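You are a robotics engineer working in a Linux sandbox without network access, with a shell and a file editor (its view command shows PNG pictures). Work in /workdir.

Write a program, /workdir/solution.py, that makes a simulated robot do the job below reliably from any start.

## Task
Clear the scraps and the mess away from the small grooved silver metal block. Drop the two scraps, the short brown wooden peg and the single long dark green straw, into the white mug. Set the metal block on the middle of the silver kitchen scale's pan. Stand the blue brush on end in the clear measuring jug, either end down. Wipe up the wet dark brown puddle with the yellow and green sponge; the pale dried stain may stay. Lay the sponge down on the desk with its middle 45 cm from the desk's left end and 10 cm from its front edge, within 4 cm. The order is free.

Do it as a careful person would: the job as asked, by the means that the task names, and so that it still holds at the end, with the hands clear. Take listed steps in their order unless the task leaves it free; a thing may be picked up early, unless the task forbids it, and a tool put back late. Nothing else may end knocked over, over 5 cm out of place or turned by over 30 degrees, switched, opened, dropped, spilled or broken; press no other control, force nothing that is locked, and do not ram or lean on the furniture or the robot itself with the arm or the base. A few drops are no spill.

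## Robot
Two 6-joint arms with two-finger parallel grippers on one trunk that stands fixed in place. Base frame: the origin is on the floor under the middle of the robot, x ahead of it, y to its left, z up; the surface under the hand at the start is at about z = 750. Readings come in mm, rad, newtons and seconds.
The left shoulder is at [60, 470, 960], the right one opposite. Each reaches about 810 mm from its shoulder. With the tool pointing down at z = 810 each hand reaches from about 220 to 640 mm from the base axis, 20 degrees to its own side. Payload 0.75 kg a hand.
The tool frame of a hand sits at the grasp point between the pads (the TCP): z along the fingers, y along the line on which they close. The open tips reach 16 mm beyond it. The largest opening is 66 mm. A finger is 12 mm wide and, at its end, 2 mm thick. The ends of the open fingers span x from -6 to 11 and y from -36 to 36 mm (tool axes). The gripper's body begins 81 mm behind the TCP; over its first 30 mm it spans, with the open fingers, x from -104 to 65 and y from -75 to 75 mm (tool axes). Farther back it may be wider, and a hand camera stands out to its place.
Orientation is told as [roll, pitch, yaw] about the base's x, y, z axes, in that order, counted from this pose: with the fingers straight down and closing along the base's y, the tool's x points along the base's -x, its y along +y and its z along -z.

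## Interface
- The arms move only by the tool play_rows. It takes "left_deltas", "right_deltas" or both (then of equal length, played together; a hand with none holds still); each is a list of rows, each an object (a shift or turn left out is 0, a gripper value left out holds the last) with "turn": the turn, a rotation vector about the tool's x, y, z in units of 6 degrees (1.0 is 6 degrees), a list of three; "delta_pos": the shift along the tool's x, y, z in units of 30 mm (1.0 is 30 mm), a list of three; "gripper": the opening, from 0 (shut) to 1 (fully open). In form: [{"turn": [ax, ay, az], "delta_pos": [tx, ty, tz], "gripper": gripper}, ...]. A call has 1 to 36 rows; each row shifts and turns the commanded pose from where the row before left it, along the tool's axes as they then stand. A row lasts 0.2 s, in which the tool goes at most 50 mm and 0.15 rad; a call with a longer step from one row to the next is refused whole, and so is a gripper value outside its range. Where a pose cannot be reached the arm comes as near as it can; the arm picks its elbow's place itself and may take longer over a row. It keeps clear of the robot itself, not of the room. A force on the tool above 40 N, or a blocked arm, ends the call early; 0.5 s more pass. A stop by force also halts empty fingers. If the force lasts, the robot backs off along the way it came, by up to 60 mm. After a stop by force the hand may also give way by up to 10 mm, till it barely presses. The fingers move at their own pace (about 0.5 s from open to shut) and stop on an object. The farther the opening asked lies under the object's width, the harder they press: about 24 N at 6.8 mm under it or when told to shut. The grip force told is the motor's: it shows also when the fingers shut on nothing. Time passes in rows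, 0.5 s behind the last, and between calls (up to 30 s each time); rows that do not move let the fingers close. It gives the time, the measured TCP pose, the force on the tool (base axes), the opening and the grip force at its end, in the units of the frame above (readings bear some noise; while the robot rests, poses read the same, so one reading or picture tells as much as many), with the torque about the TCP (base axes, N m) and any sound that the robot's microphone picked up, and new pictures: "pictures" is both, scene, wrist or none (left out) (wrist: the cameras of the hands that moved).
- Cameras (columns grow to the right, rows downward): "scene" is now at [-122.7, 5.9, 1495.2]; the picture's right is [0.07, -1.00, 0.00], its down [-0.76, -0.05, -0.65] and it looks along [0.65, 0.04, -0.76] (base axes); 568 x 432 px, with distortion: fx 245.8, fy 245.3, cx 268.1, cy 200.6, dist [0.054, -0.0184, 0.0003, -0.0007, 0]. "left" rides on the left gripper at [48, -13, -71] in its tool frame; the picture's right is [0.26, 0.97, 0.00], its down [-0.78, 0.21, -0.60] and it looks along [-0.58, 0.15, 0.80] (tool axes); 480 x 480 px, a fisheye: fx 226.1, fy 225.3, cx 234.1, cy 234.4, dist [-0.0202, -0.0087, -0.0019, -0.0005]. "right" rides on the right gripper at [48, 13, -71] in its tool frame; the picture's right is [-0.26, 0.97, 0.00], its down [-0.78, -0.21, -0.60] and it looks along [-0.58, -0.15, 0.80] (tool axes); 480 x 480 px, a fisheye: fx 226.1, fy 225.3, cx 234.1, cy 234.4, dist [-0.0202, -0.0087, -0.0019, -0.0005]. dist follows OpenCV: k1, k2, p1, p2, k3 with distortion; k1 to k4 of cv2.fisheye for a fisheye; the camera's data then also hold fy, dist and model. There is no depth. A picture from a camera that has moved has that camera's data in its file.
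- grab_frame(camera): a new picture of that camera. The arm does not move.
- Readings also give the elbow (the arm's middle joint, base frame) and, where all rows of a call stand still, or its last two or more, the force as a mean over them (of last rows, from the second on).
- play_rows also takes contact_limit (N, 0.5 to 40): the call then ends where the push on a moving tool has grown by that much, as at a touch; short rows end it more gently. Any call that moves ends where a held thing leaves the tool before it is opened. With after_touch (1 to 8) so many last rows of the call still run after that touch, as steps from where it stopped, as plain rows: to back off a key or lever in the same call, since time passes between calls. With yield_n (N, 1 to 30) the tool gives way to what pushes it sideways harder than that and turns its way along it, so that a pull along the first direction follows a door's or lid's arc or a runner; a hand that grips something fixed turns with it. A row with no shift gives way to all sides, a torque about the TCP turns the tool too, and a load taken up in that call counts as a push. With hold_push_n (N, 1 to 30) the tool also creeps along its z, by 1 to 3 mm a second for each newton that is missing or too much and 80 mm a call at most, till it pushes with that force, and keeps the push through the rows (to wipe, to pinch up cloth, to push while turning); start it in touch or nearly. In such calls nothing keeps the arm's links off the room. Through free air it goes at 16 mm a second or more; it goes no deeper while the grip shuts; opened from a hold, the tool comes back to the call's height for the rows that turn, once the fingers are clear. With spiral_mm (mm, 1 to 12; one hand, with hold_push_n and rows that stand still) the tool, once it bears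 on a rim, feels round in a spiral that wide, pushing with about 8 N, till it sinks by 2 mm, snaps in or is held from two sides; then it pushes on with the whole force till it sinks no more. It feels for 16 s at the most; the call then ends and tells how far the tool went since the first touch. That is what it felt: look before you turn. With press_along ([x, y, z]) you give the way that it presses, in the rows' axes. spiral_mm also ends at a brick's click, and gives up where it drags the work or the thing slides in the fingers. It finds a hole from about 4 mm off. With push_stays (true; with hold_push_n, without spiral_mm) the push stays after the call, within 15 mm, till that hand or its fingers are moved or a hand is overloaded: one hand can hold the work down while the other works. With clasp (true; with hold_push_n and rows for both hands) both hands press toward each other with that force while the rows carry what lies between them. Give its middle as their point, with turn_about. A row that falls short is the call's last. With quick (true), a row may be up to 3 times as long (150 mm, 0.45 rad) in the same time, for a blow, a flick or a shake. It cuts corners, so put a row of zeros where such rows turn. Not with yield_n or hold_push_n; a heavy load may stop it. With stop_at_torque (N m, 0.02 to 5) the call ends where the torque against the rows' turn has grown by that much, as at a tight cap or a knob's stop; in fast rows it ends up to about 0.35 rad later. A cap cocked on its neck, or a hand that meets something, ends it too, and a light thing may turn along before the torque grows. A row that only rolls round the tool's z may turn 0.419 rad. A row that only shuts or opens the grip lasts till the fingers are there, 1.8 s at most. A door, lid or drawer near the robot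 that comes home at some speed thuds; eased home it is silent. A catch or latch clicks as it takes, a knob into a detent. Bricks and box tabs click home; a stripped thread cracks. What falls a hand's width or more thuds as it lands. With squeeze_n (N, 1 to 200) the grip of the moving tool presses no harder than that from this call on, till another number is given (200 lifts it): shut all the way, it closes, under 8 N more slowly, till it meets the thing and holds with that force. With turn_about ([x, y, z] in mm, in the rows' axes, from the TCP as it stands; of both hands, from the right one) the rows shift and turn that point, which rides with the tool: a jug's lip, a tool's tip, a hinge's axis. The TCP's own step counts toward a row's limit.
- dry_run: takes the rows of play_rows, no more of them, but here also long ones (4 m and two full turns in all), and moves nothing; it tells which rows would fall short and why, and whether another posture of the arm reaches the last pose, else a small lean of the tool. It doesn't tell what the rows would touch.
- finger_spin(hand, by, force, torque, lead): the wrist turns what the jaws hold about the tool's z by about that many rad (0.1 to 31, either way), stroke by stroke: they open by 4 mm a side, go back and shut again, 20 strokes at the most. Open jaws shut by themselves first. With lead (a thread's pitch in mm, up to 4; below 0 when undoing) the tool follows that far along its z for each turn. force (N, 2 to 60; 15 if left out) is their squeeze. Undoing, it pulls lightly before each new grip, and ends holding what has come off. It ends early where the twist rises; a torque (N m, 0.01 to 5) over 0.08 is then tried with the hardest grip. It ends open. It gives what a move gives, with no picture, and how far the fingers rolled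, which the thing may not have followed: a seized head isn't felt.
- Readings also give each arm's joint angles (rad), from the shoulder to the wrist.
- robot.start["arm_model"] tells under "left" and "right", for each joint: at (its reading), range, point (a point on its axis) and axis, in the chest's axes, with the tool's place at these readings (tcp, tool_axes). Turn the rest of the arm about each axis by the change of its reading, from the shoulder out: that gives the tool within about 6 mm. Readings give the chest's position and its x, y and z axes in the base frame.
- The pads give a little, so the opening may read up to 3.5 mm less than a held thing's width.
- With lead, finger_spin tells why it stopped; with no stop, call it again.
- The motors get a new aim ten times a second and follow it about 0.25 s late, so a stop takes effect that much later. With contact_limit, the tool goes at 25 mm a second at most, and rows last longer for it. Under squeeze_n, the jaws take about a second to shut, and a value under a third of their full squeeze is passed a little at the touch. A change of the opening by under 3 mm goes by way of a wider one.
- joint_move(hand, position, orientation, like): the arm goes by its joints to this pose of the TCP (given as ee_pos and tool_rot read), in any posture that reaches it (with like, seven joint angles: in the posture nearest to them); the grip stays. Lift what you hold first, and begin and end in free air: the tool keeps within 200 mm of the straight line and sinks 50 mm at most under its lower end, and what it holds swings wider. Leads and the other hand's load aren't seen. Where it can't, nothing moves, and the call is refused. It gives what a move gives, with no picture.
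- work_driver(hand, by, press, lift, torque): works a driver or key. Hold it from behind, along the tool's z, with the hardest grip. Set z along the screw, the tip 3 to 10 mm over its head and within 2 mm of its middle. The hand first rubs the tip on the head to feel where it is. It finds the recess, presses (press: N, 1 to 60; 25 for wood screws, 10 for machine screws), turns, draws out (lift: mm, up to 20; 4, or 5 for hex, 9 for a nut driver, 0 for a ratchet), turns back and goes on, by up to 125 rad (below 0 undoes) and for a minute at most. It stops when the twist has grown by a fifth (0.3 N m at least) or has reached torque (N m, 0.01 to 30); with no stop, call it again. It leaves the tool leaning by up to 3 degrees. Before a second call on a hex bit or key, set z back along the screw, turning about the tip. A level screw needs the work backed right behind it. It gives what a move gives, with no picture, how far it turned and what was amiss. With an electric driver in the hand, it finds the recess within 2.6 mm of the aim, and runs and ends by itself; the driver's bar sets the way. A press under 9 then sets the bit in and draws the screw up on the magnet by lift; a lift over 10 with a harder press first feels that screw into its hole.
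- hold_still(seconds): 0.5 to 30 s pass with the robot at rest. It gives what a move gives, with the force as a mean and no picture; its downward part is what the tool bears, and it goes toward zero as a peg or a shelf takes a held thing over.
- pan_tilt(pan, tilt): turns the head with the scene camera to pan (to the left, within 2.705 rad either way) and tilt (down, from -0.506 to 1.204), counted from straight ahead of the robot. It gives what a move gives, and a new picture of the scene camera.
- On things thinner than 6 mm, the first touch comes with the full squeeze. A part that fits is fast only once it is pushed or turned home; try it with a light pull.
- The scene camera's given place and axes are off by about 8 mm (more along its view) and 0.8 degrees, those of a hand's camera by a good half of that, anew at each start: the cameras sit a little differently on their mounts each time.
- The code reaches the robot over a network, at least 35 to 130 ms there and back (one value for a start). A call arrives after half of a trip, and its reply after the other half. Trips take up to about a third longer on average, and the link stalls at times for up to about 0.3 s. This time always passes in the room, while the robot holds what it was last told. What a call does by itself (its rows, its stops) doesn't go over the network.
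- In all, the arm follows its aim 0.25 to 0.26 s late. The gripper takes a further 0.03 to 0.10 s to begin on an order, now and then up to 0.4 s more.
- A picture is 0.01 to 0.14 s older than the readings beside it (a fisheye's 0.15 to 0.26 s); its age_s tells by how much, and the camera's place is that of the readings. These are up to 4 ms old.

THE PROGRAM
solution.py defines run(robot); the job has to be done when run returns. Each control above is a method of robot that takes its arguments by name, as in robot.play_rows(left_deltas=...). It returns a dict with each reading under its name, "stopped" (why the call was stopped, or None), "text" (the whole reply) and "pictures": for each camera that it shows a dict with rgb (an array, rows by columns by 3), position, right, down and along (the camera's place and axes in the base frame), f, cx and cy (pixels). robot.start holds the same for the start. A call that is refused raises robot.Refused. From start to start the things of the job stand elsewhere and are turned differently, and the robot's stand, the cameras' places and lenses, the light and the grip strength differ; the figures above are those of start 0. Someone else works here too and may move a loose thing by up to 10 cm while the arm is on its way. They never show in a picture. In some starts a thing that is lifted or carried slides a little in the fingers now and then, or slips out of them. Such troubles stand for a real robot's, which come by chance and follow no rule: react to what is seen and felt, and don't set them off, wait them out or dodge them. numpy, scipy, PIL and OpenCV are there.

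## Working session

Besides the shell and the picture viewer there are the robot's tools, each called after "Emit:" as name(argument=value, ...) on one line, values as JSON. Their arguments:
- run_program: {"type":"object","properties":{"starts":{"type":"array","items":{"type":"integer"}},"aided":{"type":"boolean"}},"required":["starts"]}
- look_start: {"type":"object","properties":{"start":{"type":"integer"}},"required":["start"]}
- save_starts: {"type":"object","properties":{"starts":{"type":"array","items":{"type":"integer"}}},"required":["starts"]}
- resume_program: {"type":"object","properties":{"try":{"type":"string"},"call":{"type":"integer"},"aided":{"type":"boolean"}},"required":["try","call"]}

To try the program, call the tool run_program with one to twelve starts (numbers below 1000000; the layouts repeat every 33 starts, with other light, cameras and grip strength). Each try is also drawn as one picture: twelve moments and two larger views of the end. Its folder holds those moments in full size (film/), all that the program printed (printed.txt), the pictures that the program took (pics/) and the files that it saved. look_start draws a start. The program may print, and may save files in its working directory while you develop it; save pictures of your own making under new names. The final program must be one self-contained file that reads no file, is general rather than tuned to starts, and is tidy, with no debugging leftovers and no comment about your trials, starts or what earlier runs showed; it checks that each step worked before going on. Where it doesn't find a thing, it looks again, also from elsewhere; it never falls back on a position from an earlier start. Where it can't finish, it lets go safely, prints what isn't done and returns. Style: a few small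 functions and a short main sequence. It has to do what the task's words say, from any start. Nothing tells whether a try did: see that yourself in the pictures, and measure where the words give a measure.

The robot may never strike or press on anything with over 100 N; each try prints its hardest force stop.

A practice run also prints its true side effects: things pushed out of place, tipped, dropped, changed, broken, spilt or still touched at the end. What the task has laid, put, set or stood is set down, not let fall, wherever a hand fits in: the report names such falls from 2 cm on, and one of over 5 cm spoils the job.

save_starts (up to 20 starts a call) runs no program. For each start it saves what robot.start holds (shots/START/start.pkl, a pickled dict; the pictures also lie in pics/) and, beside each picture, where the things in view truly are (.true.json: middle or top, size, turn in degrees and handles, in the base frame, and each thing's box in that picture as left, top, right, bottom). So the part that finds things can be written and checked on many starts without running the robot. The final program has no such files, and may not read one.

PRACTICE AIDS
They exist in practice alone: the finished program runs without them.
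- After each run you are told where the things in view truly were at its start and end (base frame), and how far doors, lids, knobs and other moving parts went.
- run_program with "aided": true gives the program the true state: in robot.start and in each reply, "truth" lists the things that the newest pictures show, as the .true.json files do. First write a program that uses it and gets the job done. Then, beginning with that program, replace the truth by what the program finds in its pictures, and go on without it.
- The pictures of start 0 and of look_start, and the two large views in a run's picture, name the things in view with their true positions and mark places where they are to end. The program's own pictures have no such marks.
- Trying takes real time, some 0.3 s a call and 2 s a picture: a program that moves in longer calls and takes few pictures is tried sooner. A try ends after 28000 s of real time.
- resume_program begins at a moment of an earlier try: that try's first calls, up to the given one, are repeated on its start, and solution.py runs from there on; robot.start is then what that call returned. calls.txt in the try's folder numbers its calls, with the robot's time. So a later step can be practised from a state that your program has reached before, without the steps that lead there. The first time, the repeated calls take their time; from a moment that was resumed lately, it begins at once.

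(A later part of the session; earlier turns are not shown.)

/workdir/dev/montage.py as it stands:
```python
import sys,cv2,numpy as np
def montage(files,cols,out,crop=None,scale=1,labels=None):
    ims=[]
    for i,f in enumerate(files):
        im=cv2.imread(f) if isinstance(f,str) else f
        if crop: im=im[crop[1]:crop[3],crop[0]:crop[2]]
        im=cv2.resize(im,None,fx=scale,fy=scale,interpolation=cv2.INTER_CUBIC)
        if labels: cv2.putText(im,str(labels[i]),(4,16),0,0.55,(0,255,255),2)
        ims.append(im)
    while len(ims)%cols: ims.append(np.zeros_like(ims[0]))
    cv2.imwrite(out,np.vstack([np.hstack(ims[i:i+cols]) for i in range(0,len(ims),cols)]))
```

```bash
cd /workdir; cat dev/hook.py; cat dev/n.sh; cat dev/show.py; cat dev/pics.py; cat dev/build.sh; ls runs | tail; for s in 20 22; do echo == $s; cat runs/017_start$s/notes.txt | head -120; done
```

```text
# ---- development hooks
import pickle, os, time as _time
np.set_printoptions(precision=1, suppress=True, linewidth=200)
LOG = []
NOTES = []
def note(*a):
    NOTES.append(" ".join(str(round(float(x), 2)) if isinstance(x, (float, np.floating)) else str(x) for x in a))
class Spy:
    n = 0
    def __init__(s, robot):
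        s.r = robot; s.start = robot.start; s.Refused = robot.Refused; LOG.append(("start", {}, robot.start))
    def __getattr__(s, name):
        def call(**k):
            r = getattr(s.r, name)(**k); Spy.n += 1; LOG.append((name, k, r))
            if r.get("stopped"): note(f"#{s.n} STOP", r["stopped"][:150])
            for key in r:
                if "out of reach" in key: note(f"#{s.n} SHORT", key[:5], r[key])
                if "leant" in key: note(f"#{s.n} LEANT", key)
            for line in r["text"].split("\n"):
                if "sound" in line.lower() or "heard" in line.lower(): note(f"#{s.n} SOUND", line[:150])
            return r
        return call
_NAMES = {id(m): n for n, m in MODELS.items()}
_NAMES.update({id(v): k for k, v in list(globals().items()) if isinstance(v, Model)})
_find = find
def find(view, model, near=None, *a, **k):
    f = _find(view, model._replace(least=-9), near, *a, **k)
    name = _NAMES.get(id(model), "hanging")
    ok = f.score >= model.least
    note(f"   #{Spy.n}", "wfind" if view.close else "sfind", name, "" if ok else "NONE", f.at, f.angle, f.score, *(("d", f.at[:2] - near[:2]) if near is not None else ()))
    return f if ok else None
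def _wrap(owner, name, after):
    get, put = (owner.get, owner.__setitem__) if isinstance(owner, dict) else (lambda n: getattr(owner, n), lambda n, v: setattr(owner, n, v))
    old = get(name)
    def new(*a, **k):
        r = old(*a, **k); after(r, *a, **k); return r
    put(name, new)
_G = globals()
_wrap(Arm, "touch_down", lambda r, arm, *a: note(f"#{Spy.n} touch", arm.side, arm.position, "load low", float((arm.position + np.vstack([FINGER_TIPS, arm.load]) @ arm.axes.T)[:, 2].min())))
_wrap(Arm, "choose", lambda r, arm, o, shape, posts: note("   plan", arm.side, r.merit, r.poses[0], "room", float(min(clearance(p, shape, posts) for p in r.poses)), r.detail if isinstance(r.detail, tuple) and not print else ""))
_wrap(Room, "survey", lambda r, room: note(f"#{Spy.n} SURVEY t", LOG[-1][2]["t"], sorted(set(room.things) - set(FIXTURES)), "wet", len(room.wet), *(("block off", room.things["block"].at - pan_middle(room.things["scale"])) if "block" in room.things and room.things["block"].at[2] > 760 else ()), *(("sponge off", (room.things["sponge"].at - sponge_goal(room.things["desk's corner"]))[:2]) if room.wiped and "sponge" in room.things else ())))
_wrap(_G, "pick", lambda r, room, arm, name: note(f"#{Spy.n} PICKED", name, arm.side, "w", arm.opening, arm.squeeze, "offset", arm.offsets[-1]))
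_wrap(_G, "wet_places", lambda r, view: note(f"   #{Spy.n} wet", len(r), *((r.min(0)[:2], r.max(0)[:2]) if len(r) else ())))
_run = run
def run(robot):
    spy = Spy(robot)
    import builtins
    globals()["print"] = lambda *a: (note("PRINT", f"#{spy.n}", *a), builtins.print(f"#{spy.n}", *a))
    t = _time.process_time()
    try:
        _run(spy)
    finally:
        note("cpu", _time.process_time() - t)
        pickle.dump(LOG, open("log.pkl", "wb")); open("notes.txt", "w").write("\n".join(NOTES) + "\n")
#!/bin/sh
grep -v "sfind [^h][^[]*\[[^d]*$" /workdir/runs/$1/notes.txt | grep -v "OPEN_TIPS\|BRUSH_IN_JUG NONE" | cut -c1-170
import sys,pickle,numpy as np,glob
np.set_printoptions(precision=1,suppress=True,linewidth=200)
d=glob.glob(f'/workdir/runs/{sys.argv[1]}')[0]; L=pickle.load(open(d+'/log.pkl','rb'))
a,b=int(sys.argv[2]),int(sys.argv[3])
for i,(n,k,r) in enumerate(L):
    if not a<=i<=b: continue
    h='right' if 'right_deltas' in k else 'left'
    if h+'_ee_pos' not in r: print(i,n,k); continue
    rows=k.get(h+'_deltas',[])
    print(i,n[:4],h[0],len(rows),{x:y for x,y in k.items() if 'deltas' not in x},'t',r['t'],'p',np.array(r[h+'_ee_pos']),'F',np.array(r[h+'_wrist_force']),'w',r[h+'_grip_width'],r[h+'_grip_force'],'q',np.degrees(r[h+'_joint angles'])[[0,1,3,4,5,6]].round(),(r['stopped'] or '')[:75])
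import sys,pickle,numpy as np,glob,cv2
sys.path.insert(0,'/workdir/dev')
from montage import montage
# pics.py run:call,call run:call ... 
ims=[];lab=[]
for a in sys.argv[1:]:
    d,c=a.split(':'); L=pickle.load(open(glob.glob(f'/workdir/runs/{d}')[0]+'/log.pkl','rb'))
    for i in c.split(','):
        for n,p in L[int(i)][2]['pictures'].items():
            im=p['rgb'][...,::-1].copy()
            if n=='scene': im=cv2.resize(im[50:290,150:390],(480,480),interpolation=cv2.INTER_CUBIC)
            ims.append(im); lab.append(d.split('_')[-1]+':'+i)
montage(ims,min(3,len(ims)),'/workdir/view/m.png',labels=lab)
#!/bin/sh
# build.sh [extra files]: src + extras -> solution.py
cd /workdir; cat src/*.py "$@" > solution.py; python -m py_compile solution.py && wc -l solution.py
014_start5
015_start16
015_start20
015_start22
016_start20
016_start22
017_start16
017_start20
017_start22
017_start3
== 20
   #3 sfind straw  [316.7 214.7 750. ] -71.33 0.65
   #3 sfind peg  [359.1  22.1 750. ] -2.0 0.49
   #3 sfind block  [347.7  96.2 750. ] -40.5 1.0
   #3 sfind sponge  [295.9 401.2 750. ] -58.6 0.49
   #3 sfind brush  [233.5  63.6 750. ] -89.2 0.8
   #3 sfind scale  [ 372.7 -113.7  750. ] 0.2 0.56
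   #3 sfind mug  [490.  338.3 750. ] 0.0 0.22
   #3 sfind jug  [532.9  89.3 750. ] 0.0 0.49
   #3 sfind desk's corner  [217.3 501.8 750. ] -0.57 0.87
   #3 sfind BRUSH_IN_JUG NONE [561.1 123.4 750. ] 54.8 0.19 d [28.2 34.1]
   #3 wet 201 [253. 252.] [301. 300.]
#3 SURVEY t 6.9 ['block', 'brush', 'peg', 'sponge', 'straw'] wet 201
   plan right 29.16 [345.7  93.9 765.9  49.5  20. ] room 23.8 
   plan left 43.2 [345.2  93.3 765.7 229.5  -5. ] room 26.21 
   plan right 29.16 [345.7  93.9 765.9  49.5  20. ] room 23.8 
   #7 wfind OPEN_TIPS  [-1.9 -5.3 17.9] 0.0 0.6 d [-1.9 -5.3]
   #7 wfind block  [354.  101.  741.4] -41.5 1.29 d [6.3 4.7]
   #10 wfind OPEN_TIPS  [-1.2 -5.1 17.4] 0.0 0.48 d [-1.2 -5.1]
   #10 wfind block  [353.3 101.1 742.8] -42.5 1.09 d [-0.7  0.1]
#15 touch right [352.7  99.5 768.2] load low 752.35
#16 PICKED block right w 36.9 32.5 offset [5.3 4.9]
   plan right 49.05 [ 390.4 -115.3  783.9   47.1   20. ] room 65.37 
#22 touch right [ 396.5 -107.6  786.4] load low 769.98
   #26 sfind straw  [316.8 215.2 750. ] -71.47 0.67
   #26 sfind peg  [359.3  22.7 750. ] 0.17 0.51
   #26 sfind block NONE [715.  248.6 750. ] -29.33 0.54
   #26 sfind sponge  [295.9 401.4 750. ] -58.0 0.49
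   #26 sfind brush  [233.5  64.  750. ] -89.33 0.81
   #26 sfind scale  [ 372.4 -114.   750. ] 0.0 0.55
   #26 sfind mug  [490.1 337.6 750. ] 0.0 0.22
   #26 sfind jug  [533.  89. 750.] 0.0 0.49
   #26 sfind desk's corner  [217.  501.8 750. ] -0.57 0.87
   #26 sfind BLOCK_ON_PAN  [ 389.8 -114.6  768. ] -44.33 0.61 d [-0.6 -0.6]
   #26 sfind BRUSH_IN_JUG NONE [561.3 123.6 750. ] 55.47 0.19 d [28.2 34.6]
   #26 wet 207 [253. 252.] [301. 300.]
#26 SURVEY t 56.0 ['block', 'brush', 'peg', 'sponge', 'straw'] wet 207 block off [-0.6 -0.6  0. ]
   plan left 38.88 [356.9  22.6 766.  180.2   0. ] room 22.47 
   plan right 28.18 [355.5  22.6 765.7 180.2  -5. ] room 21.06 
   plan left 38.88 [356.9  22.6 766.  180.2   0. ] room 22.47 
   #31 wfind OPEN_TIPS  [-1.2 -0.2 16.8] 0.0 0.44 d [-1.2 -0.2]
   #31 wfind peg  [366.1  13.8 750. ] 5.33 0.58 d [ 6.8 -8.9]
   #34 wfind OPEN_TIPS  [-0.7 -0.8 17.2] 0.0 0.41 d [-0.7 -0.8]
   #34 wfind peg  [363.9  15.6 750. ] 5.67 0.54 d [-2.2  1.8]
#39 touch left [361.3  15.8 767.6] load low 751.63
#40 PICKED peg left w 7.8 33.0 offset [ 3.2 -5.9]
   #45 wfind MUG_FROM_ABOVE  [492.8 333.9 747.8] 0.0 0.73 d [-0.5  2.1]
   #48 wfind MUG_FROM_CLOSE  [491.4 337.1 747.9] 0.0 0.57 d [-1.4  3.2]
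   #55 sfind straw  [316.8 215.  750. ] -70.73 0.68
   #55 sfind peg NONE [518.4 271.2 750. ] 55.83 0.24
   #55 sfind block NONE [713.2 247.7 750. ] -29.83 0.54
   #55 sfind sponge  [295.9 401.4 750. ] -58.0 0.48
   #55 sfind brush  [233.5  63.8 750. ] -89.2 0.81
   #55 sfind scale  [ 372.7 -113.7  750. ] 0.2 0.56
   #55 sfind mug  [489.8 338.5 750. ] 0.0 0.22
   #55 sfind jug  [535.4  89.3 750. ] 0.0 0.5
   #55 sfind desk's corner  [217.  501.8 750. ] -0.57 0.87
   #55 sfind BLOCK_ON_PAN  [ 389.8 -114.6  768. ] -44.33 0.62 d [-0.9 -0.9]
   #55 sfind BRUSH_IN_JUG NONE [560.6 123.7 750. ] 54.4 0.19 d [25.2 34.4]
   #55 wet 204 [253. 252.] [301. 300.]
#55 SURVEY t 109.6 ['block', 'brush', 'sponge', 'straw'] wet 204 block off [-0.9 -0.9  0. ]
   plan left 43.58 [328.9 180.5 764.8 -70.7 -15. ] room 43.11 
   plan right -inf [309.9 234.8 763.4 -70.7 -25. ] room 38.44 
   plan left 43.58 [328.9 180.5 764.8 -70.7 -15. ] room 43.11 
   #60 wfind OPEN_TIPS  [-0.2 -2.2 17.6] 0.0 0.69 d [-0.2 -2.2]
   #60 wfind straw  [315.7 206.8 750. ] -65.53 0.87 d [-4.2 -2.4]
   #63 wfind OPEN_TIPS  [ 0.2 -2.1 17.5] 0.0 0.68 d [ 0.2 -2.1]
   #63 wfind straw  [313.5 207.2 750. ] -65.2 0.84 d [-2.3  0.4]
#68 touch left [326.2 174.8 764. ] load low 749.17
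#69 PICKED straw left w 4.7 32.8 offset [-4.8 -7.5]
   #74 wfind MUG_FROM_ABOVE  [492.4 334.  749.4] 0.0 0.68 d [3.3 2.2]
   #77 wfind MUG_FROM_CLOSE  [490.8 336.7 748.9] 0.0 0.55 d [-1.6  2.6]
   plan left 44.54 [491.9 324.8 889.5 -80.   61. ] room 28.04 
   #85 sfind straw NONE [570.9 434.2 750. ] 57.0 0.37
   #85 sfind peg NONE [530.  282.8 750. ] 39.67 0.18
   #85 sfind block NONE [712.8 248.5 750. ] -30.67 0.53
   #85 sfind sponge  [295.9 401.2 750. ] -58.6 0.49
   #85 sfind brush  [233.5  61.  750. ] -89.47 0.8
   #85 sfind scale  [ 372.7 -114.   750. ] 0.0 0.56
   #85 sfind mug  [489.  338.6 750. ] 0.0 0.19
   #85 sfind jug  [532.8  89.2 750. ] 0.0 0.48
   #85 sfind desk's corner  [217.3 502.1 750. ] -0.6 0.87
   #85 sfind BLOCK_ON_PAN  [ 389.9 -114.6  768. ] -44.5 0.61 d [-0.8 -0.6]
   #85 sfind BRUSH_IN_JUG NONE [561.1 123.3 750. ] 54.8 0.19 d [28.2 34.1]
   #85 wet 215 [256. 252.] [304. 300.]
#85 SURVEY t 160.7 ['block', 'brush', 'sponge'] wet 215 block off [-0.8 -0.6  0. ]
   plan left 49.16 [297.2 399.1 778.  -58.6   0. ] room 49.99 
   plan right -inf [300.  394.6 776.2 -58.6 -20. ] room 34.1 
   plan left 49.16 [297.2 399.1 778.  -58.6   0. ] room 49.99 
   #89 wfind OPEN_TIPS  [ 0.6 -2.3 18. ] 0.0 0.75 d [ 0.6 -2.3]
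   #89 wfind sponge  [299.3 399.3 752.2] -52.6 0.77 d [4.2 4.7]
   #92 wfind OPEN_TIPS  [ 0.2 -2.1 18. ] 0.0 0.74 d [ 0.2 -2.1]
   #92 wfind sponge  [298.4 401.4 749.4] -52.6 0.74 d [-0.9  2.1]
#97 PICKED sponge left w 48.0 5.3 offset [2.3 0.7]
   plan left 35.36 [314.3  49.3 777.6 -58.9   0. ] room 15.36 
   plan left 45.1 [255.6 273.6 777.6 -90.    0. ] room 40.5 
#103 touch left [259.3 267.4 773.4] load low 745.23
#104 STOP stopped in row 26 (left hand): the force on the tool passed its limit at 40 N (the readings are from after the stop); the commanded pose is now the me
PRINT #104 the left arm was stopped in row 26 (left hand): the force on the tool passed its limit at 40 N (the readings are from after the stop); the commanded pose is now the measured one
#113 touch left [299.3 400.4 768.9] load low 740.91
   #117 sfind straw NONE [570.6 434.5 750. ] 57.6 0.38
   #117 sfind peg NONE [518.8 270.3 750. ] 56.0 0.23
   #117 sfind block NONE [713.6 248.1 750. ] -29.17 0.54
   #117 sfind sponge  [301.9 410.4 750. ] -60.0 0.49
   #117 sfind brush  [233.5  63.8 750. ] -89.2 0.81
   #117 sfind scale  [ 372.7 -114.   750. ] 0.0 0.55
   #117 sfind mug  [489.1 338.1 750. ] 0.0 0.19
   #117 sfind jug  [535.2  89.5 750. ] 0.0 0.52
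   #117 sfind desk's corner  [217.  501.8 750. ] -0.57 0.87
   #117 sfind BLOCK_ON_PAN  [ 389.9 -114.8  768. ] -45.33 0.61 d [-0.8 -0.8]
   #117 sfind BRUSH_IN_JUG NONE [560.4 123.9 750. ] 54.4 0.19 d [25.2 34.4]
   #117 wet 0
#117 SURVEY t 229.5 ['block', 'brush', 'sponge'] wet 0 block off [-0.8 -0.8  0. ]
   plan left 49.09 [303.1 408.2 778.  -60.    0. ] room 45.27 
   plan right -inf [305.8 403.6 776.2 -60.  -20. ] room 32.72 
   plan left 49.09 [303.1 408.2 778.  -60.    0. ] room 45.27 
   #121 wfind OPEN_TIPS  [ 0.6 -2.4 17.6] 0.0 0.74 d [ 0.6 -2.4]
   #121 wfind sponge  [306.5 409.7 751. ] -54.0 0.75 d [2.3 5.2]
   #124 wfind OPEN_TIPS  [ 0.8 -2.3 17.2] 0.0 0.72 d [ 0.8 -2.3]
   #124 wfind sponge  [305.8 410.6 749.8] -54.0 0.72 d [-0.7  0.9]
#129 PICKED sponge left w 48.0 5.4 offset [3.7 0.4]
== 22
   #3 sfind straw  [323.1 266.7 750. ] -70.33 0.75
   #3 sfind peg  [368.3  70.  750. ] -4.67 0.48
   #3 sfind block  [373.6 155.  750. ] -31.33 0.95
   #3 sfind sponge  [457.8 433.8 750. ] -3.6 0.37
   #3 sfind brush  [238.1 108.9 750. ] -89.33 0.82
   #3 sfind scale  [381.2 -68.2 750. ] -0.2 0.48
   #3 sfind mug  [458.9 333.4 750. ] 0.0 0.19
   #3 sfind jug  [522.8 147.2 750. ] 0.0 0.49
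   #3 sfind desk's corner  [219.1 557.  750. ] -0.23 0.84
   #3 sfind BRUSH_IN_JUG NONE [559.  183.2 750. ] 33.6 0.18 d [36.2 36. ]
   #3 wet 210 [259. 303.] [307. 354.]
#3 SURVEY t 4.5 ['block', 'brush', 'peg', 'sponge', 'straw'] wet 210
   plan right -inf [380.2 150.9 764.2 -31.3 -20. ] room -41.03 
   plan left 13.57 [369.5 148.3 764.2 238.7 -20. ] room 6.97 
   plan left 13.57 [369.5 148.3 764.2 238.7 -20. ] room 6.97 
   #7 wfind OPEN_TIPS  [-2.6  1.5 21.3] 0.0 0.59 d [-2.6  1.5]
   #7 wfind block  [360.3 174.4 743.4] -18.83 1.5 d [-13.3  19.4]
   #10 wfind OPEN_TIPS  [-2.8  1.9 20.6] 0.0 0.66 d [-2.8  1.9]
   #10 wfind block  [365.1 178.  742. ] -17.83 1.51 d [4.8 3.6]
   #13 wfind OPEN_TIPS  [-3.4  1.6 21.3] 0.0 0.68 d [-3.4  1.6]
   #13 wfind block  [369.3 177.2 743.4] -18.17 1.32 d [ 4.2 -0.8]
#17 touch left [369.2 169.  768.2] load low 754.11
#18 PICKED block left w 37.1 32.6 offset [-2.5 21.9]
   plan left -208.26 [314.2  93.7 764.2 -56.  -20. ] room 20.58 
#24 touch left [313.  116.2 773.9] load low 759.66
   #29 sfind straw  [323.3 266.9 750. ] -70.53 0.76
   #29 sfind peg  [368.5  69.7 750. ] -4.17 0.45
   #29 sfind block  [311.4 106.1 750. ] 22.17 1.02
   #29 sfind sponge  [457.5 433.8 750. ] -3.6 0.37
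   #29 sfind brush  [238.1 109.1 750. ] -89.47 0.82
   #29 sfind scale  [380.9 -68.2 750. ] -0.2 0.48
   #29 sfind mug  [458.7 333.6 750. ] 0.0 0.2
   #29 sfind jug  [522. 147. 750.] 0.0 0.5
   #29 sfind desk's corner  [219.1 556.8 750. ] -0.23 0.84
   #29 sfind BRUSH_IN_JUG NONE [558.2 183.2 750. ] 34.13 0.17 d [36.2 36.2]
   #29 wet 211 [259. 303.] [307. 354.]
#29 SURVEY t 59.2 ['block', 'brush', 'peg', 'sponge', 'straw'] wet 211
   plan right 18.16 [313.1 102.  765.6 112.2  25. ] room 15.82 
   #34 wfind OPEN_TIPS NONE [ 7.4  1.  15.6] 0.0 0.26 d [7.4 1. ]
   #34 wfind block  [308.8 114.9 741.6] 23.17 1.47 d [-2.7  8.8]
   #37 wfind OPEN_TIPS  [ 5.9 -0.7 16.9] 0.0 0.41 d [ 5.9 -0.7]
   #37 wfind block  [305.7 117.6 748.9] 19.5 1.32 d [-3.1  2.7]
#42 touch right [307.2 114.9 770. ] load low 754.37
#43 PICKED block right w 37.1 32.7 offset [-7.1 12.6]
   plan right 45.71 [397.1 -72.7 783.6  49.8  25. ] room 72.75 
#49 touch right [391.  -58.2 789.8] load low 773.94
   #53 sfind straw  [323. 267. 750.] -70.2 0.76
   #53 sfind peg  [368.   69.8 750. ] -6.67 0.45
   #53 sfind block NONE [268.5   0.  750. ] -12.17 0.47
   #53 sfind sponge  [457.5 433.6 750. ] -3.4 0.36
   #53 sfind brush  [238.1 109.  750. ] -89.33 0.81
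   #53 sfind scale  [380.6 -68.2 750. ] -0.2 0.47
   #53 sfind mug  [458.9 333.4 750. ] 0.0 0.19
   #53 sfind jug  [521.2 146.8 750. ] 0.0 0.5
   #53 sfind desk's corner  [219.1 556.8 750. ] -0.23 0.84
   #53 sfind BLOCK_ON_PAN  [400.  -71.1 768. ] -40.5 0.58 d [ 1.3 -2.8]
   #53 sfind BRUSH_IN_JUG NONE [557.5 183.  750. ] 34.4 0.17 d [36.2 36.2]
   #53 wet 210 [259. 303.] [307. 354.]
#53 SURVEY t 108.4 ['block', 'brush', 'peg', 'sponge', 'straw'] wet 210 block off [ 1.3 -2.8  0. ]
   plan left 36.48 [357.5  71.  766.  173.3   0. ] room 20.75 
   plan right -inf [375.7  68.9 764.2  -6.7 -20. ] room -17.58 
   plan left 36.48 [357.5  71.  766.  173.3   0. ] room 20.75 
   #57 wfind peg  [359.3  93.3 750. ] 16.0 0.53 d [-6.1  1.5]
   #60 wfind peg  [362.6  95.4 750. ] 20.5 0.51 d [3.3 2.1]
#65 touch left [355.1  92.9 768.3] load low 752.32
#66 PICKED peg left w 7.8 33.1 offset [-3.1 26.5]
   #71 wfind MUG_FROM_ABOVE  [439.7 321.3 759.6] 0.0 0.69 d [-16.4 -36.3]
   #75 wfind MUG_FROM_ABOVE  [431.1 323.9 756.9] 0.0 0.62 d [-8.6  2.7]
   #78 wfind MUG_FROM_CLOSE  [434.7 333.  750.2] 0.0 0.47 d [3.5 9.1]
   #85 sfind straw  [323.  266.9 750. ] -70.2 0.76
   #85 sfind peg NONE [336.5 230.9 750. ] -86.0 0.19
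   #85 sfind block NONE [268.4   0.  750. ] -12.17 0.47
   #85 sfind sponge  [457.8 433.6 750. ] -3.4 0.36
   #85 sfind brush  [238.1 109.  750. ] -89.33 0.81
   #85 sfind scale  [380.6 -68.2 750. ] -0.1 0.46
   #85 sfind mug  [458.9 333.4 750. ] 0.0 0.19
   #85 sfind jug  [521.2 146.8 750. ] 0.0 0.5
   #85 sfind desk's corner  [219.1 556.8 750. ] -0.23 0.83
   #85 sfind BLOCK_ON_PAN  [400.  -71.1 768. ] -40.5 0.58 d [ 1.3 -2.8]
   #85 sfind BRUSH_IN_JUG NONE [557.5 183.1 750. ] 34.13 0.17 d [36.2 36.2]
   #85 wet 210 [259. 303.] [307. 354.]
#85 SURVEY t 165.0 ['block', 'brush', 'sponge', 'straw'] wet 210 block off [ 1.3 -2.8  0. ]
   plan left 31.81 [335.4 232.5 764.8 -70.2 -15. ] room 18.32 
   plan right -inf [315.9 286.6 763.4 -70.2 -25. ] room 10.06 
   plan left 31.81 [335.4 232.5 764.8 -70.2 -15. ] room 18.32 
   #89 wfind OPEN_TIPS  [-3.8  2.7 21.7] 0.0 0.64 d [-3.8  2.7]
   #89 wfind straw  [304.9 278.4 750. ] -57.93 0.86 d [-15.3 -12.7]
   #92 wfind OPEN_TIPS  [-3.8  2.4 21.8] 0.0 0.59 d [-3.8  2.4]
   #92 wfind straw  [307.5 280.2 750. ] -58.27 0.76 d [2.6 1.8]
#97 touch left [328.9 251.1 770.4] load low 755.52
#98 PICKED straw left w 4.6 32.9 offset [-13.8  14.6]
   #103 wfind MUG_FROM_ABOVE  [440.1 321.3 759.2] 0.0 0.67 d [-15.7 -34. ]
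   #107 wfind MUG_FROM_ABOVE  [431.  323.5 755.6] 0.0 0.55 d [-9.1  2.2]
   #110 wfind MUG_FROM_CLOSE  [434.7 333.5 749.8] 0.0 0.47 d [ 3.8 10. ]
   plan left 45.89 [437.7 321.8 890.9 -80.   61. ] room 29.39 
   #118 sfind straw NONE [544.  350.3 750. ] -4.53 0.38
   #118 sfind peg NONE [316.6 207.1 750. ] 37.5 0.11
   #118 sfind block NONE [268.4   0.  750. ] -12.5 0.47
   #118 sfind sponge  [457.6 433.8 750. ] -3.4 0.36
   #118 sfind brush  [238.1 107.9 750. ] -89.47 0.82
   #118 sfind scale  [380.6 -68.2 750. ] -0.1 0.47
   #118 sfind mug  [458.  332.5 750. ] 0.0 0.16
   #118 sfind jug  [523.3 147.2 750. ] 0.0 0.49
   #118 sfind desk's corner  [219.1 556.8 750. ] -0.23 0.84
   #118 sfind BLOCK_ON_PAN  [400.  -71.1 768. ] -40.5 0.58 d [ 1.3 -2.8]
   #118 sfind BRUSH_IN_JUG NONE [559.6 182.7 750. ] 33.6 0.18 d [36.2 35.5]
   #118 wet 244 [259. 300.] [310. 354.]
#118 SURVEY t 220.4 ['block', 'brush', 'sponge'] wet 244 block off [ 1.3 -2.8  0. ]
   plan left -61.15 [461.5 433.5 777.7  -3.4  -5. ] room -19.87 
   plan right -inf [465.4 433.3 776.2  -3.4 -20. ] room -22.55 
   plan left -61.15 [461.5 433.5 777.7  -3.4  -5. ] room -19.87 
   #122 wfind OPEN_TIPS NONE [-4.5 -0.  17.1] 0.0 0.15 d [-4.5 -0. ]
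   #122 wfind sponge  [448.3 426.  750.6] 7.0 0.7 d [ -6.3 -29.7]
   #125 wfind OPEN_TIPS NONE [-5.5  2.1 21.6] 0.0 0.38 d [-5.5  2.1]
   #125 wfind sponge  [442.2 425.2 749.7] 6.8 0.72 d [-6.1 -0.8]
   #128 wfind OPEN_TIPS NONE [-5.9  2.3 22.5] 0.0 0.35 d [-5.9  2.3]
   #128 wfind sponge  [446.  432.2 747.1] 7.8 0.66 d [3.8 7.1]
#133 PICKED sponge left w 24.9 4.7 offset [-10.7   0.2]
   plan left 35.27 [319.3 102.6 778.7 -74.7  -5. ] room 23.67 
   plan left 42.26 [ 268.   346.4  778.7 -150.    -5. ] room 31.97 
```

```bash
cd /workdir; dev/n.sh 017_start20 | sed -n '/#85 SURVEY/,$p' | head -120; python dev/show.py 017_start20 92 160
```

```text
#85 SURVEY t 160.7 ['block', 'brush', 'sponge'] wet 215 block off [-0.8 -0.6  0. ]
   plan left 49.16 [297.2 399.1 778.  -58.6   0. ] room 49.99 
   plan right -inf [300.  394.6 776.2 -58.6 -20. ] room 34.1 
   plan left 49.16 [297.2 399.1 778.  -58.6   0. ] room 49.99 
   #89 wfind sponge  [299.3 399.3 752.2] -52.6 0.77 d [4.2 4.7]
   #92 wfind sponge  [298.4 401.4 749.4] -52.6 0.74 d [-0.9  2.1]
#97 PICKED sponge left w 48.0 5.3 offset [2.3 0.7]
   plan left 35.36 [314.3  49.3 777.6 -58.9   0. ] room 15.36 
   plan left 45.1 [255.6 273.6 777.6 -90.    0. ] room 40.5 
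#103 touch left [259.3 267.4 773.4] load low 745.23
#104 STOP stopped in row 26 (left hand): the force on the tool passed its limit at 40 N (the readings are from after the stop); the commanded pose is now the me
PRINT #104 the left arm was stopped in row 26 (left hand): the force on the tool passed its limit at 40 N (the readings are from after the stop); the commanded pose is no
#113 touch left [299.3 400.4 768.9] load low 740.91
   #117 sfind BLOCK_ON_PAN  [ 389.9 -114.8  768. ] -45.33 0.61 d [-0.8 -0.8]
   #117 wet 0
#117 SURVEY t 229.5 ['block', 'brush', 'sponge'] wet 0 block off [-0.8 -0.8  0. ]
   plan left 49.09 [303.1 408.2 778.  -60.    0. ] room 45.27 
   plan right -inf [305.8 403.6 776.2 -60.  -20. ] room 32.72 
   plan left 49.09 [303.1 408.2 778.  -60.    0. ] room 45.27 
   #121 wfind sponge  [306.5 409.7 751. ] -54.0 0.75 d [2.3 5.2]
   #124 wfind sponge  [305.8 410.6 749.8] -54.0 0.72 d [-0.7  0.9]
#129 PICKED sponge left w 48.0 5.4 offset [3.7 0.4]
   plan left 35.73 [313.7  48.6 778.4 -58.9   0. ] room 15.73 
#136 touch left [316.2  46.  776.1] load low 747.45
   #141 sfind BLOCK_ON_PAN  [ 389.8 -114.6  768. ] -44.17 0.62 d [-0.9 -0.9]
   #141 wet 0
#141 SURVEY t 279.5 ['block', 'brush', 'sponge'] wet 0 block off [-0.9 -0.9  0. ]
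   plan left 40.72 [314.3  52.8 778.  -62.4   0. ] room 20.79 
   plan right 36.78 [320.1  41.6 777.9 117.6  20. ] room 27.54 
   plan left 40.72 [314.3  52.8 778.  -62.4   0. ] room 20.79 
   #145 wfind sponge  [314.2  47.1 752.9] -56.8 0.73 d [-1.7 -5.2]
   #148 wfind sponge  [312.8  48.7 754.2] -56.8 0.75 d [-1.5  1.6]
#153 PICKED sponge left w 44.0 4.5 offset [-0.7 -5.9]
   plan left 36.8 [313.3  47.4 780.4 -79.    0. ] room 25.2 
#154 STOP stopped in row 6 (left hand): the held thing left the tool; the commanded pose is now the measured one
PRINT #154 the left arm was stopped in row 6 (left hand): the held thing left the tool; the commanded pose is now the measured one
   #158 sfind BLOCK_ON_PAN  [ 389.8 -114.6  768. ] -44.33 0.63 d [-0.9 -0.9]
   #158 wet 0
#158 SURVEY t 315.2 ['block', 'brush', 'sponge'] wet 0 block off [-0.9 -0.9  0. ]
   plan left 38.14 [314.9  47.6 778.  -66.    0. ] room 20.68 
   plan right 32.27 [317.1  42.8 776.2 -66.  -20. ] room 23.15 
   plan left 38.14 [314.9  47.6 778.  -66.    0. ] room 20.68 
   #162 wfind sponge  [309.9  52.  751.9] -60.8 0.75 d [-1.4 -3. ]
   #165 wfind sponge  [308.6  53.5 748.4] -60.2 0.75 d [-1.3  1.5]
#170 PICKED sponge left w 25.1 5.1 offset [-0.6 -7. ]
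   plan left 36.87 [317.4  36.6 780.4 -78.9   0. ] room 25.27 
#177 touch left [318.3  30.1 771.8] load low 740.86
   #182 sfind BLOCK_ON_PAN  [ 389.9 -114.6  768. ] -44.5 0.62 d [-1.1 -0.7]
   #182 wet 0
#182 SURVEY t 365.7 ['block', 'brush', 'straw'] wet 0 block off [-1.1 -0.7  0. ]
   plan left 22.32 [232.2 154.  765.3  90.8 -10. ] room 87.87 
   plan right 10.56 [232.4 145.6 765.9  90.8  20. ] room 72.67 
   plan left 22.32 [232.2 154.  765.3  90.8 -10. ] room 87.87 
   #187 wfind BRUSH_HANDLE  [243.6  44.4 750. ] -85.62 0.91 d [  9.3 -13.5]
   #190 wfind BRUSH_HANDLE  [242.   44.1 750. ] -85.78 0.96 d [-1.6 -0.3]
#194 SHORT left  row 7 (row 7: the arm would meet the robot's body; short by 0.0 mm and 0.0 rad)
#195 SHORT left  row 9 (row 9: the arm would meet the robot's body; short by 0.0 mm and 0.0 rad)
#195 touch left [240.9 134.3 767.8] load low 752.51
#196 PICKED brush left w 23.9 33.3 offset [  8.1 -19.8]
   plan left 47.5 [535.5  58.2 967.  -80.   73.4] room 28.08 
   #200 sfind jug  [533.1  89.  750. ] 0.0 0.5 d [-3.  -0.2]
   #200 sfind hanging  [552.7  85.7 910.7] 0.0 0.88 d [15.   0.1]
   #203 sfind jug  [533.1  89.  750. ] 0.0 0.5 d [0. 0.]
   #203 sfind hanging  [535.8  90.3 905.5] 0.0 0.81 d [15.9 -0.9]
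   #205 sfind jug  [536.4  89.2 750. ] 0.0 0.51 d [3.3 0.2]
#209 touch left [527.1  51.9 960.9] load low 747.65
   #213 sfind BLOCK_ON_PAN  [ 389.9 -114.6  768. ] -44.67 0.62 d [-2.2 -0.2]
   #213 sfind BRUSH_IN_JUG  [572.6  61.3 750. ] -141.07 0.67 d [ 36.2 -27.9]
   #213 wet 0
#213 SURVEY t 428.3 ['block', 'standing brush', 'straw'] wet 0 block off [-2.2 -0.2  0. ]
   plan left 14.49 [372.6  14.6 765.7 -89.9  -5. ] room 13.51 
   plan right 27.42 [372.6  12.  764.8 -89.9 -15. ] room 16.3 
   plan left 14.49 [372.6  14.6 765.7 -89.9  -5. ] room 13.51 
   #218 wfind straw  [319.   40.2 750. ] -84.67 0.51 d [-55.9  -2.4]
PRINT #218 the left hand's camera does not show the thing where it was
   #221 sfind BLOCK_ON_PAN  [ 389.9 -114.7  768. ] -45.0 0.63 d [-2.2 -0.6]
   #221 sfind BRUSH_IN_JUG  [569.1  63.3 750. ] -138.67 0.64 d [ 36.2 -25.9]
   #221 wet 0
#221 SURVEY t 454.7 ['block', 'standing brush', 'straw'] wet 0 block off [-2.2 -0.6  0. ]
   plan left 8.23 [372.6  12.4 765.7 -89.9  -5. ] room 11.77 
   plan right 24.36 [372.6  18.5 764.2 -89.9 -20. ] room 16.73 
   plan left 8.23 [372.6  12.4 765.7 -89.9  -5. ] room 11.77 
   #226 wfind straw  [318.8  43.4 750. ] -85.53 0.49 d [-56. -17.]
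PRINT #226 the left hand's camera does not show the thing where it was
   #229 sfind BLOCK_ON_PAN  [ 389.9 -114.7  768. ] -44.33 0.63 d [-2.2 -0.6]
   #229 sfind BRUSH_IN_JUG  [567.5  64.7 750. ] -139.47 0.64 d [ 36.2 -24.2]
   #229 wet 0
#229 SURVEY t 478.6 ['block', 'standing brush', 'straw'] wet 0 block off [-2.2 -0.6  0. ]
   #234 wfind sponge NONE [485.5 347.8 750. ] 83.0 0.01
   #237 wfind sponge  [378.1  53.9 750. ] 6.4 0.17
   plan left 13.21 [363.7  52.3 778.  186.4   0. ] room 6.0 
   plan right -5.53 [363.1  52.2 777.9   6.4  20. ] room 4.37 
   plan left 13.21 [363.7  52.3 778.  186.4   0. ] room 6.0 
   #241 wfind sponge  [343.9  50.6 752.8] -85.0 0.21 d [-36.6   2.6]
   #245 wfind sponge  [370.8  31.4 754.1] -176.2 0.24 d [ 26.9 -19.2]
   #248 wfind sponge  [290.6  20.1 751.4] -172.4 0.22 d [-80.2 -11.3]
PRINT #248 the left hand's camera does not show the thing where it was
   #251 sfind BLOCK_ON_PAN  [ 389.7 -115.5  768. ] -45.0 0.63 d [-2.4 -1.4]
   #251 sfind BRUSH_IN_JUG  [563.8 120.3 750. ] 166.0 0.71 d [31.2 31.6]
   #251 wet 0
#251 SURVEY t 550.4 ['block', 'standing brush', 'straw'] wet 0 block off [-2.4 -1.4  0. ]
   #256 wfind sponge NONE [554.4 357.9 750. ] -20.8 0.01
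   #259 wfind sponge NONE [385.9  46.2 750. ] 7.6 0.15
   #262 wfind sponge NONE [288.   55.5 750. ] 1.2 0.15
PRINT #262 the sponge is nowhere to be seen
   #263 sfind BLOCK_ON_PAN  [ 389.6 -114.9  768. ] -46.17 0.61 d [-2.2 -0.5]
   #263 sfind BRUSH_IN_JUG  [565.  120.1 750. ] 166.27 0.74 d [31.2 31.6]
   #263 wet 0
#263 SURVEY t 600.8 ['block', 'standing brush', 'straw'] wet 0 block off [-2.2 -0.5  0. ]
PRINT #263 Not done: the straw is not in the mug; the puddle is not wiped up; the sponge is not in its place
cpu 128.07
92 grab_frame {'camera': 'left'}
93 play l 3 {'squeeze_n': 200} t 179.9 p [302.6 397.4 814.6] F [-0.2 -1.1  5.9] w 65.4 0.1 q [ 17.   3. 141.  -0.  35. -36.] 
94 play l 2 {} t 180.9 p [301.6 399.6 800.7] F [ 2.1 -1.3  6.4] w 65.4 0.0 q [ 16.   5. 142.  -0.  32. -36.] 
95 play l 1 {} t 181.7 p [299.6 400.2 795.7] F [ 1.6 -1.5  7.5] w 65.4 0.0 q [ 16.   6. 143.  -0.  30. -36.] 
96 play l 2 {} t 182.6 p [300.1 400.4 777. ] F [ 2.2 -1.4  5.5] w 65.4 0.1 q [ 16.  10. 143.  -0.  26. -36.] 
97 play l 3 {'squeeze_n': 8} t 185.5 p [298.9 400.7 776. ] F [-0.1 -0.3  6.6] w 48.0 5.3 q [ 16.  10. 143.  -0.  26. -36.] 
98 play l 5 {} t 187.6 p [291.8 402.4 862.7] F [ 2.1  0.3 -9.6] w 46.5 5.2 q [ 16.  -7. 139.  -0.  48. -36.] 
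99 play l 7 {} t 189.6 p [254.4 272.7 866.7] F [-7.3  8.1 -0.1] w 46.5 5.2 q [ 46.  -2. 133.  -1.  49. -43.] 
100 play l 5 {} t 191.2 p [255.8 268.7 807.4] F [ 2.6 -0.7  6.1] w 46.5 4.8 q [ 46.   8. 136.  -1.  36. -43.] 
101 play l 2 {} t 192.1 p [257.8 268.  789.1] F [-1.  -0.9  5. ] w 46.5 5.1 q [ 46.  12. 136.  -1.  32. -44.] 
102 play l 10 {'hold_push_n': 4, 'press_along': [np.float64(0.0), np.float64(0.0), np.float64(1.0)]} t 194.7 p [258.9 267.2 775.6] F [ 0.4 -0.2  8.2] w 46.5 5.6 q [ 46.  14. 136.  -1.  29. -44.] 
103 play l 10 {'hold_push_n': 4, 'press_along': [np.float64(0.0), np.float64(0.0), np.float64(1.0)]} t 197.3 p [259.3 267.4 773.4] F [ 0.5  0.8 12.1] w 46.8 6.1 q [ 46.  15. 136.  -1.  29. -44.] 
104 play l 36 {'hold_push_n': 4, 'press_along': [np.float64(0.0), np.float64(0.0), np.float64(1.0)]} t 203.0 p [281.7 265.7 766.5] F [11.1 -6.2  1.4] w 39.4 7.5 q [ 43.  18. 132.  -1.  30. -47.] stopped in row 26 (left hand): the force on the tool passed its limit at 40
105 play l 6 {} t 204.8 p [274.2 270.1 861.2] F [-0.5  0.5 -9.2] w 39.1 7.4 q [ 43.   2. 129.   0.  51. -48.] 
106 play l 7 {} t 206.7 p [296.1 399.  866.3] F [10.9 -4.3 -2.8] w 39.1 7.3 q [ 17.  -6. 138.   0.  50. -37.] 
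107 play l 5 {} t 208.3 p [299.1 399.1 811.7] F [1.6 0.  5.7] w 39.1 7.6 q [ 16.   3. 142.   1.  35. -37.] 
108 play l 2 {} t 209.3 p [298.9 400.2 792.6] F [ 2.4 -1.1  6.6] w 39.1 7.5 q [ 16.   7. 142.   1.  30. -37.] 
109 play l 10 {'hold_push_n': 2, 'press_along': [np.float64(0.0), np.float64(0.0), np.float64(1.0000000000000002)]} t 211.8 p [299.3 400.1 786.2] F [ 2.8 -0.8  6.9] w 39.1 6.9 q [ 16.   8. 142.   1.  29. -37.] 
110 play l 10 {'hold_push_n': 2, 'press_along': [np.float64(0.0), np.float64(0.0), np.float64(1.0000000000000002)]} t 214.4 p [299.8 400.  781. ] F [ 1.5 -1.1  5.8] w 39.1 7.3 q [ 16.  10. 143.   1.  28. -37.] 
111 play l 10 {'hold_push_n': 2, 'press_along': [np.float64(0.0), np.float64(0.0), np.float64(1.0000000000000002)]} t 217.0 p [299.5 400.3 775.6] F [ 1.7 -0.4  6.2] w 39.1 7.2 q [ 16.  11. 143.   1.  27. -38.] 
112 play l 10 {'hold_push_n': 2, 'press_along': [np.float64(0.0), np.float64(0.0), np.float64(1.0000000000000002)]} t 219.6 p [299.8 400.2 771.2] F [ 3.6 -0.9  8.6] w 39.1 7.9 q [ 16.  12. 143.   1.  25. -38.] 
113 play l 10 {'hold_push_n': 2, 'press_along': [np.float64(0.0), np.float64(0.0), np.float64(1.0000000000000002)]} t 222.1 p [299.3 400.4 768.9] F [ 0.3 -0.2  8.6] w 39.4 7.2 q [ 16.  12. 143.   1.  25. -38.] 
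114 play l 3 {'squeeze_n': 200} t 223.5 p [298.8 400.5 768.5] F [0.7 0.5 5.6] w 66.0 0.1 q [ 16.  12. 143.   1.  25. -38.] 
115 play l 8 {} t 225.7 p [291.4 403.  840.3] F [ -0.2  -1.6 -10.5] w 66.0 0.2 q [ 16.  -3. 141.   1.  44. -37.] 
116 play l 11 {} t 228.4 p [ 247.6  602.6 1072.7] F [-6.4 -5.  -5.6] w 66.0 0.1 q [-36. -24. 111.   1.  93. -36.] 
117 pan_ l 0 {'pan': 0.3, 'tilt': 0.92} t 229.5 p [ 247.6  603.7 1073.9] F [-5.5 -5.3 -6.4] w 66.0 0.0 q [-36. -24. 111.   1.  94. -36.] 
118 play l 3 {'squeeze_n': 200} t 240.1 p [ 248.2  604.4 1075. ] F [-2.9 -3.2 -2.4] w 66.0 0.1 q [-36. -24. 111.   1.  94. -36.] 
119 play l 10 {} t 242.7 p [303.4 403.2 917.7] F [ 0.9 -0.3  5.5] w 66.0 0.1 q [ 15. -13. 133.   1.  60. -45.] 
120 play l 3 {} t 243.8 p [303.4 402.8 881.5] F [ 1.6 -1.6  6.9] w 66.0 0.0 q [ 15.  -8. 136.   1.  52. -45.] 
121 grab_frame {'camera': 'left'}
122 play l 1 {} t 246.0 p [305.4 408.2 878.1] F [-10.4   2.1  -0.7] w 66.0 0.0 q [ 14.  -8. 136.   1.  52. -41.] 
123 play l 5 {} t 247.5 p [310.  407.4 815.2] F [ 2.  -1.4  6. ] w 66.0 0.0 q [ 14.   3. 140.   1.  36. -41.] 
124 grab_frame {'camera': 'left'}
125 play l 3 {'squeeze_n': 200} t 249.7 p [309.5 407.6 814.7] F [1.5 0.1 6.4] w 66.0 0.0 q [ 14.   4. 140.   1.  36. -41.] 
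126 play l 1 {} t 250.4 p [307.2 408.8 800.9] F [ 2.3 -2.2  5.6] w 66.0 0.1 q [ 14.   6. 141.   1.  33. -41.] 
127 play l 1 {} t 251.2 p [306.6 409.  796.1] F [ 2.6 -0.3  6.4] w 66.0 0.0 q [ 14.   7. 141.   1.  32. -41.] 
128 play l 2 {} t 252.2 p [306.9 408.7 778.2] F [ 2.3 -0.2  6.6] w 66.0 0.0 q [ 14.  11. 142.   1.  28. -41.] 
129 play l 3 {'squeeze_n': 8} t 254.5 p [306.2 409.1 776.6] F [-0.1 -0.2  2.1] w 48.0 5.4 q [ 14.  11. 142.   1.  27. -41.] 
130 play l 5 {} t 256.1 p [300.3 410.4 859.3] F [ 0.  -0.4 -9.5] w 46.5 5.1 q [ 13.  -5. 138.   1.  48. -41.] 
131 play l 13 {} t 259.3 p [314.1  51.9 865.9] F [-8.6 13.3 -0.3] w 46.5 4.7 q [59. 33. 80.  0. 68. -0.] 
132 play l 5 {} t 260.9 p [315.1  47.8 810.9] F [ 1.1 -2.3  4.6] w 46.5 4.6 q [59. 38. 81.  0. 60. -0.] 
133 play l 2 {} t 261.8 p [315.5  48.2 792.6] F [-2.   4.6  4.5] w 46.5 4.9 q [59. 40. 82.  0. 58. -0.] 
134 play l 10 {'hold_push_n': 2, 'press_along': [np.float64(0.0), np.float64(0.0), np.float64(1.0)]} t 264.4 p [315.9  46.7 779.4] F [-0.8  2.8  6. ] w 46.5 5.4 q [59. 42. 82.  0. 57. -0.] 
135 play l 10 {'hold_push_n': 2, 'press_along': [np.float64(0.0), np.float64(0.0), np.float64(1.0)]} t 266.9 p [316.3  46.  776.4] F [-2.   4.8  7.2] w 46.8 5.5 q [59. 42. 82.  0. 56. -0.] 
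136 play l 10 {'hold_push_n': 2, 'press_along': [np.float64(0.0), np.float64(0.0), np.float64(1.0)]} t 269.5 p [316.2  46.  776.1] F [-1.7  2.7  7.2] w 46.8 5.7 q [59. 42. 82.  0. 56. -0.] 
137 play l 3 {'squeeze_n': 200} t 270.9 p [315.7  46.1 773.4] F [ 0.2 -2.2  4.2] w 65.7 0.1 q [59. 42. 82.  0. 56. -0.] 
138 play l 8 {} t 273.0 p [312.4  52.5 831.1] F [ 0.6  0.7 -7.8] w 65.7 0.0 q [59. 37. 80.  0. 66. -0.] 
139 play l 1 {} t 273.9 p [312.4  52.8 845.2] F [-0.3 -0.1 -8.8] w 65.7 0.0 q [59. 36. 79.  0. 68. -0.] 
140 play l 20 {} t 278.4 p [ 251.2  600.1 1071.3] F [-6.5 -4.9 -7.8] w 65.7 0.0 q [-35. -24. 111.   1.  93. -35.] 
141 pan_ l 0 {'pan': 0.3, 'tilt': 0.92} t 279.5 p [ 251.2  601.  1071.7] F [-6.3 -4.8 -7. ] w 65.7 0.0 q [-35. -24. 111.   1.  93. -35.] 
142 play l 3 {'squeeze_n': 200} t 288.1 p [ 251.7  601.4 1072.8] F [-2.8 -3.4 -3. ] w 65.7 0.0 q [-35. -24. 111.   1.  93. -35.] 
143 play l 20 {} t 292.6 p [316.3  54.4 913.5] F [-7.9 14.8 -2. ] w 65.7 0.1 q [58. 29. 76.  0. 75. -4.] 
144 play l 3 {} t 293.8 p [317.3  51.5 880.8] F [ 1.4 -2.   5.5] w 65.7 0.0 q [58. 32. 78.  0. 70. -4.] 
145 grab_frame {'camera': 'left'}
146 play l 1 {} t 296.3 p [314.7  46.8 877.1] F [-8.1 14.6 -1.3] w 65.7 0.0 q [59. 33. 77.  0. 70.  1.] 
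147 play l 5 {} t 297.9 p [316.1  43.6 815.9] F [ 1.1 -2.6  4.9] w 65.7 0.2 q [59. 38. 80.  0. 61.  1.] 
148 grab_frame {'camera': 'left'}
149 play l 3 {'squeeze_n': 200} t 300.2 p [315.9  43.8 814.7] F [ 0.9 -0.9  4.8] w 65.7 0.0 q [59. 39. 80.  0. 61.  1.] 
150 play l 1 {} t 301.0 p [314.   46.8 806.4] F [ 1.6 -2.   5. ] w 65.7 0.0 q [59. 39. 82.  0. 60.  2.] 
151 play l 1 {} t 301.8 p [313.3  47.6 800.3] F [ 1.1 -2.7  5.5] w 65.7 0.1 q [59. 39. 82.  0. 59.  1.] 
152 play l 2 {} t 302.7 p [314.7  46.2 784.6] F [ 2.3 -1.1  7.6] w 66.0 0.5 q [59. 41. 82.  0. 57.  1.] 
153 play l 3 {'squeeze_n': 8} t 305.5 p [314.6  47.3 782. ] F [-0.5  2.   6.9] w 44.0 4.5 q [59. 41. 82.  0. 57.  2.] 
154 play l 6 {} t 307.2 p [312.   50.1 834.1] F [ 0.5 -2.4  5.8] w 29.4 0.0 q [59. 37. 79.  0. 66.  2.] stopped in row 6 (left hand): the held thing left the tool; the commanded p
155 play l 3 {'squeeze_n': 200} t 308.6 p [311.4  50.5 831.1] F [-3.3  4.4  3.4] w 65.7 0.0 q [59. 37. 80.  0. 65.  2.] 
156 play l 2 {} t 309.6 p [308.6  55.7 845.4] F [-0.7 -0.2 -8.2] w 65.7 0.1 q [59. 36. 78.  0. 70.  2.] 
157 play l 20 {} t 314.1 p [ 250.2  599.6 1072.3] F [-6.2 -4.5 -6.4] w 65.7 0.0 q [-35. -24. 111.   0.  93. -35.] 
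158 pan_ l 0 {'pan': 0.3, 'tilt': 0.92} t 315.2 p [ 249.9  600.6 1073. ] F [-5.  -5.5 -5.6] w 65.7 0.0 q [-35. -24. 111.   0.  93. -35.] 
159 play l 3 {'squeeze_n': 200} t 323.9 p [ 250.4  601.3 1073.8] F [-3.7 -4.  -2.6] w 65.7 0.1 q [-35. -24. 111.   0.  93. -35.] 
160 play l 20 {} t 328.5 p [317.7  47.3 912.9] F [-9.4 14.7 -1. ] w 65.7 0.1 q [59. 31. 73.  0. 76. -7.] 
```

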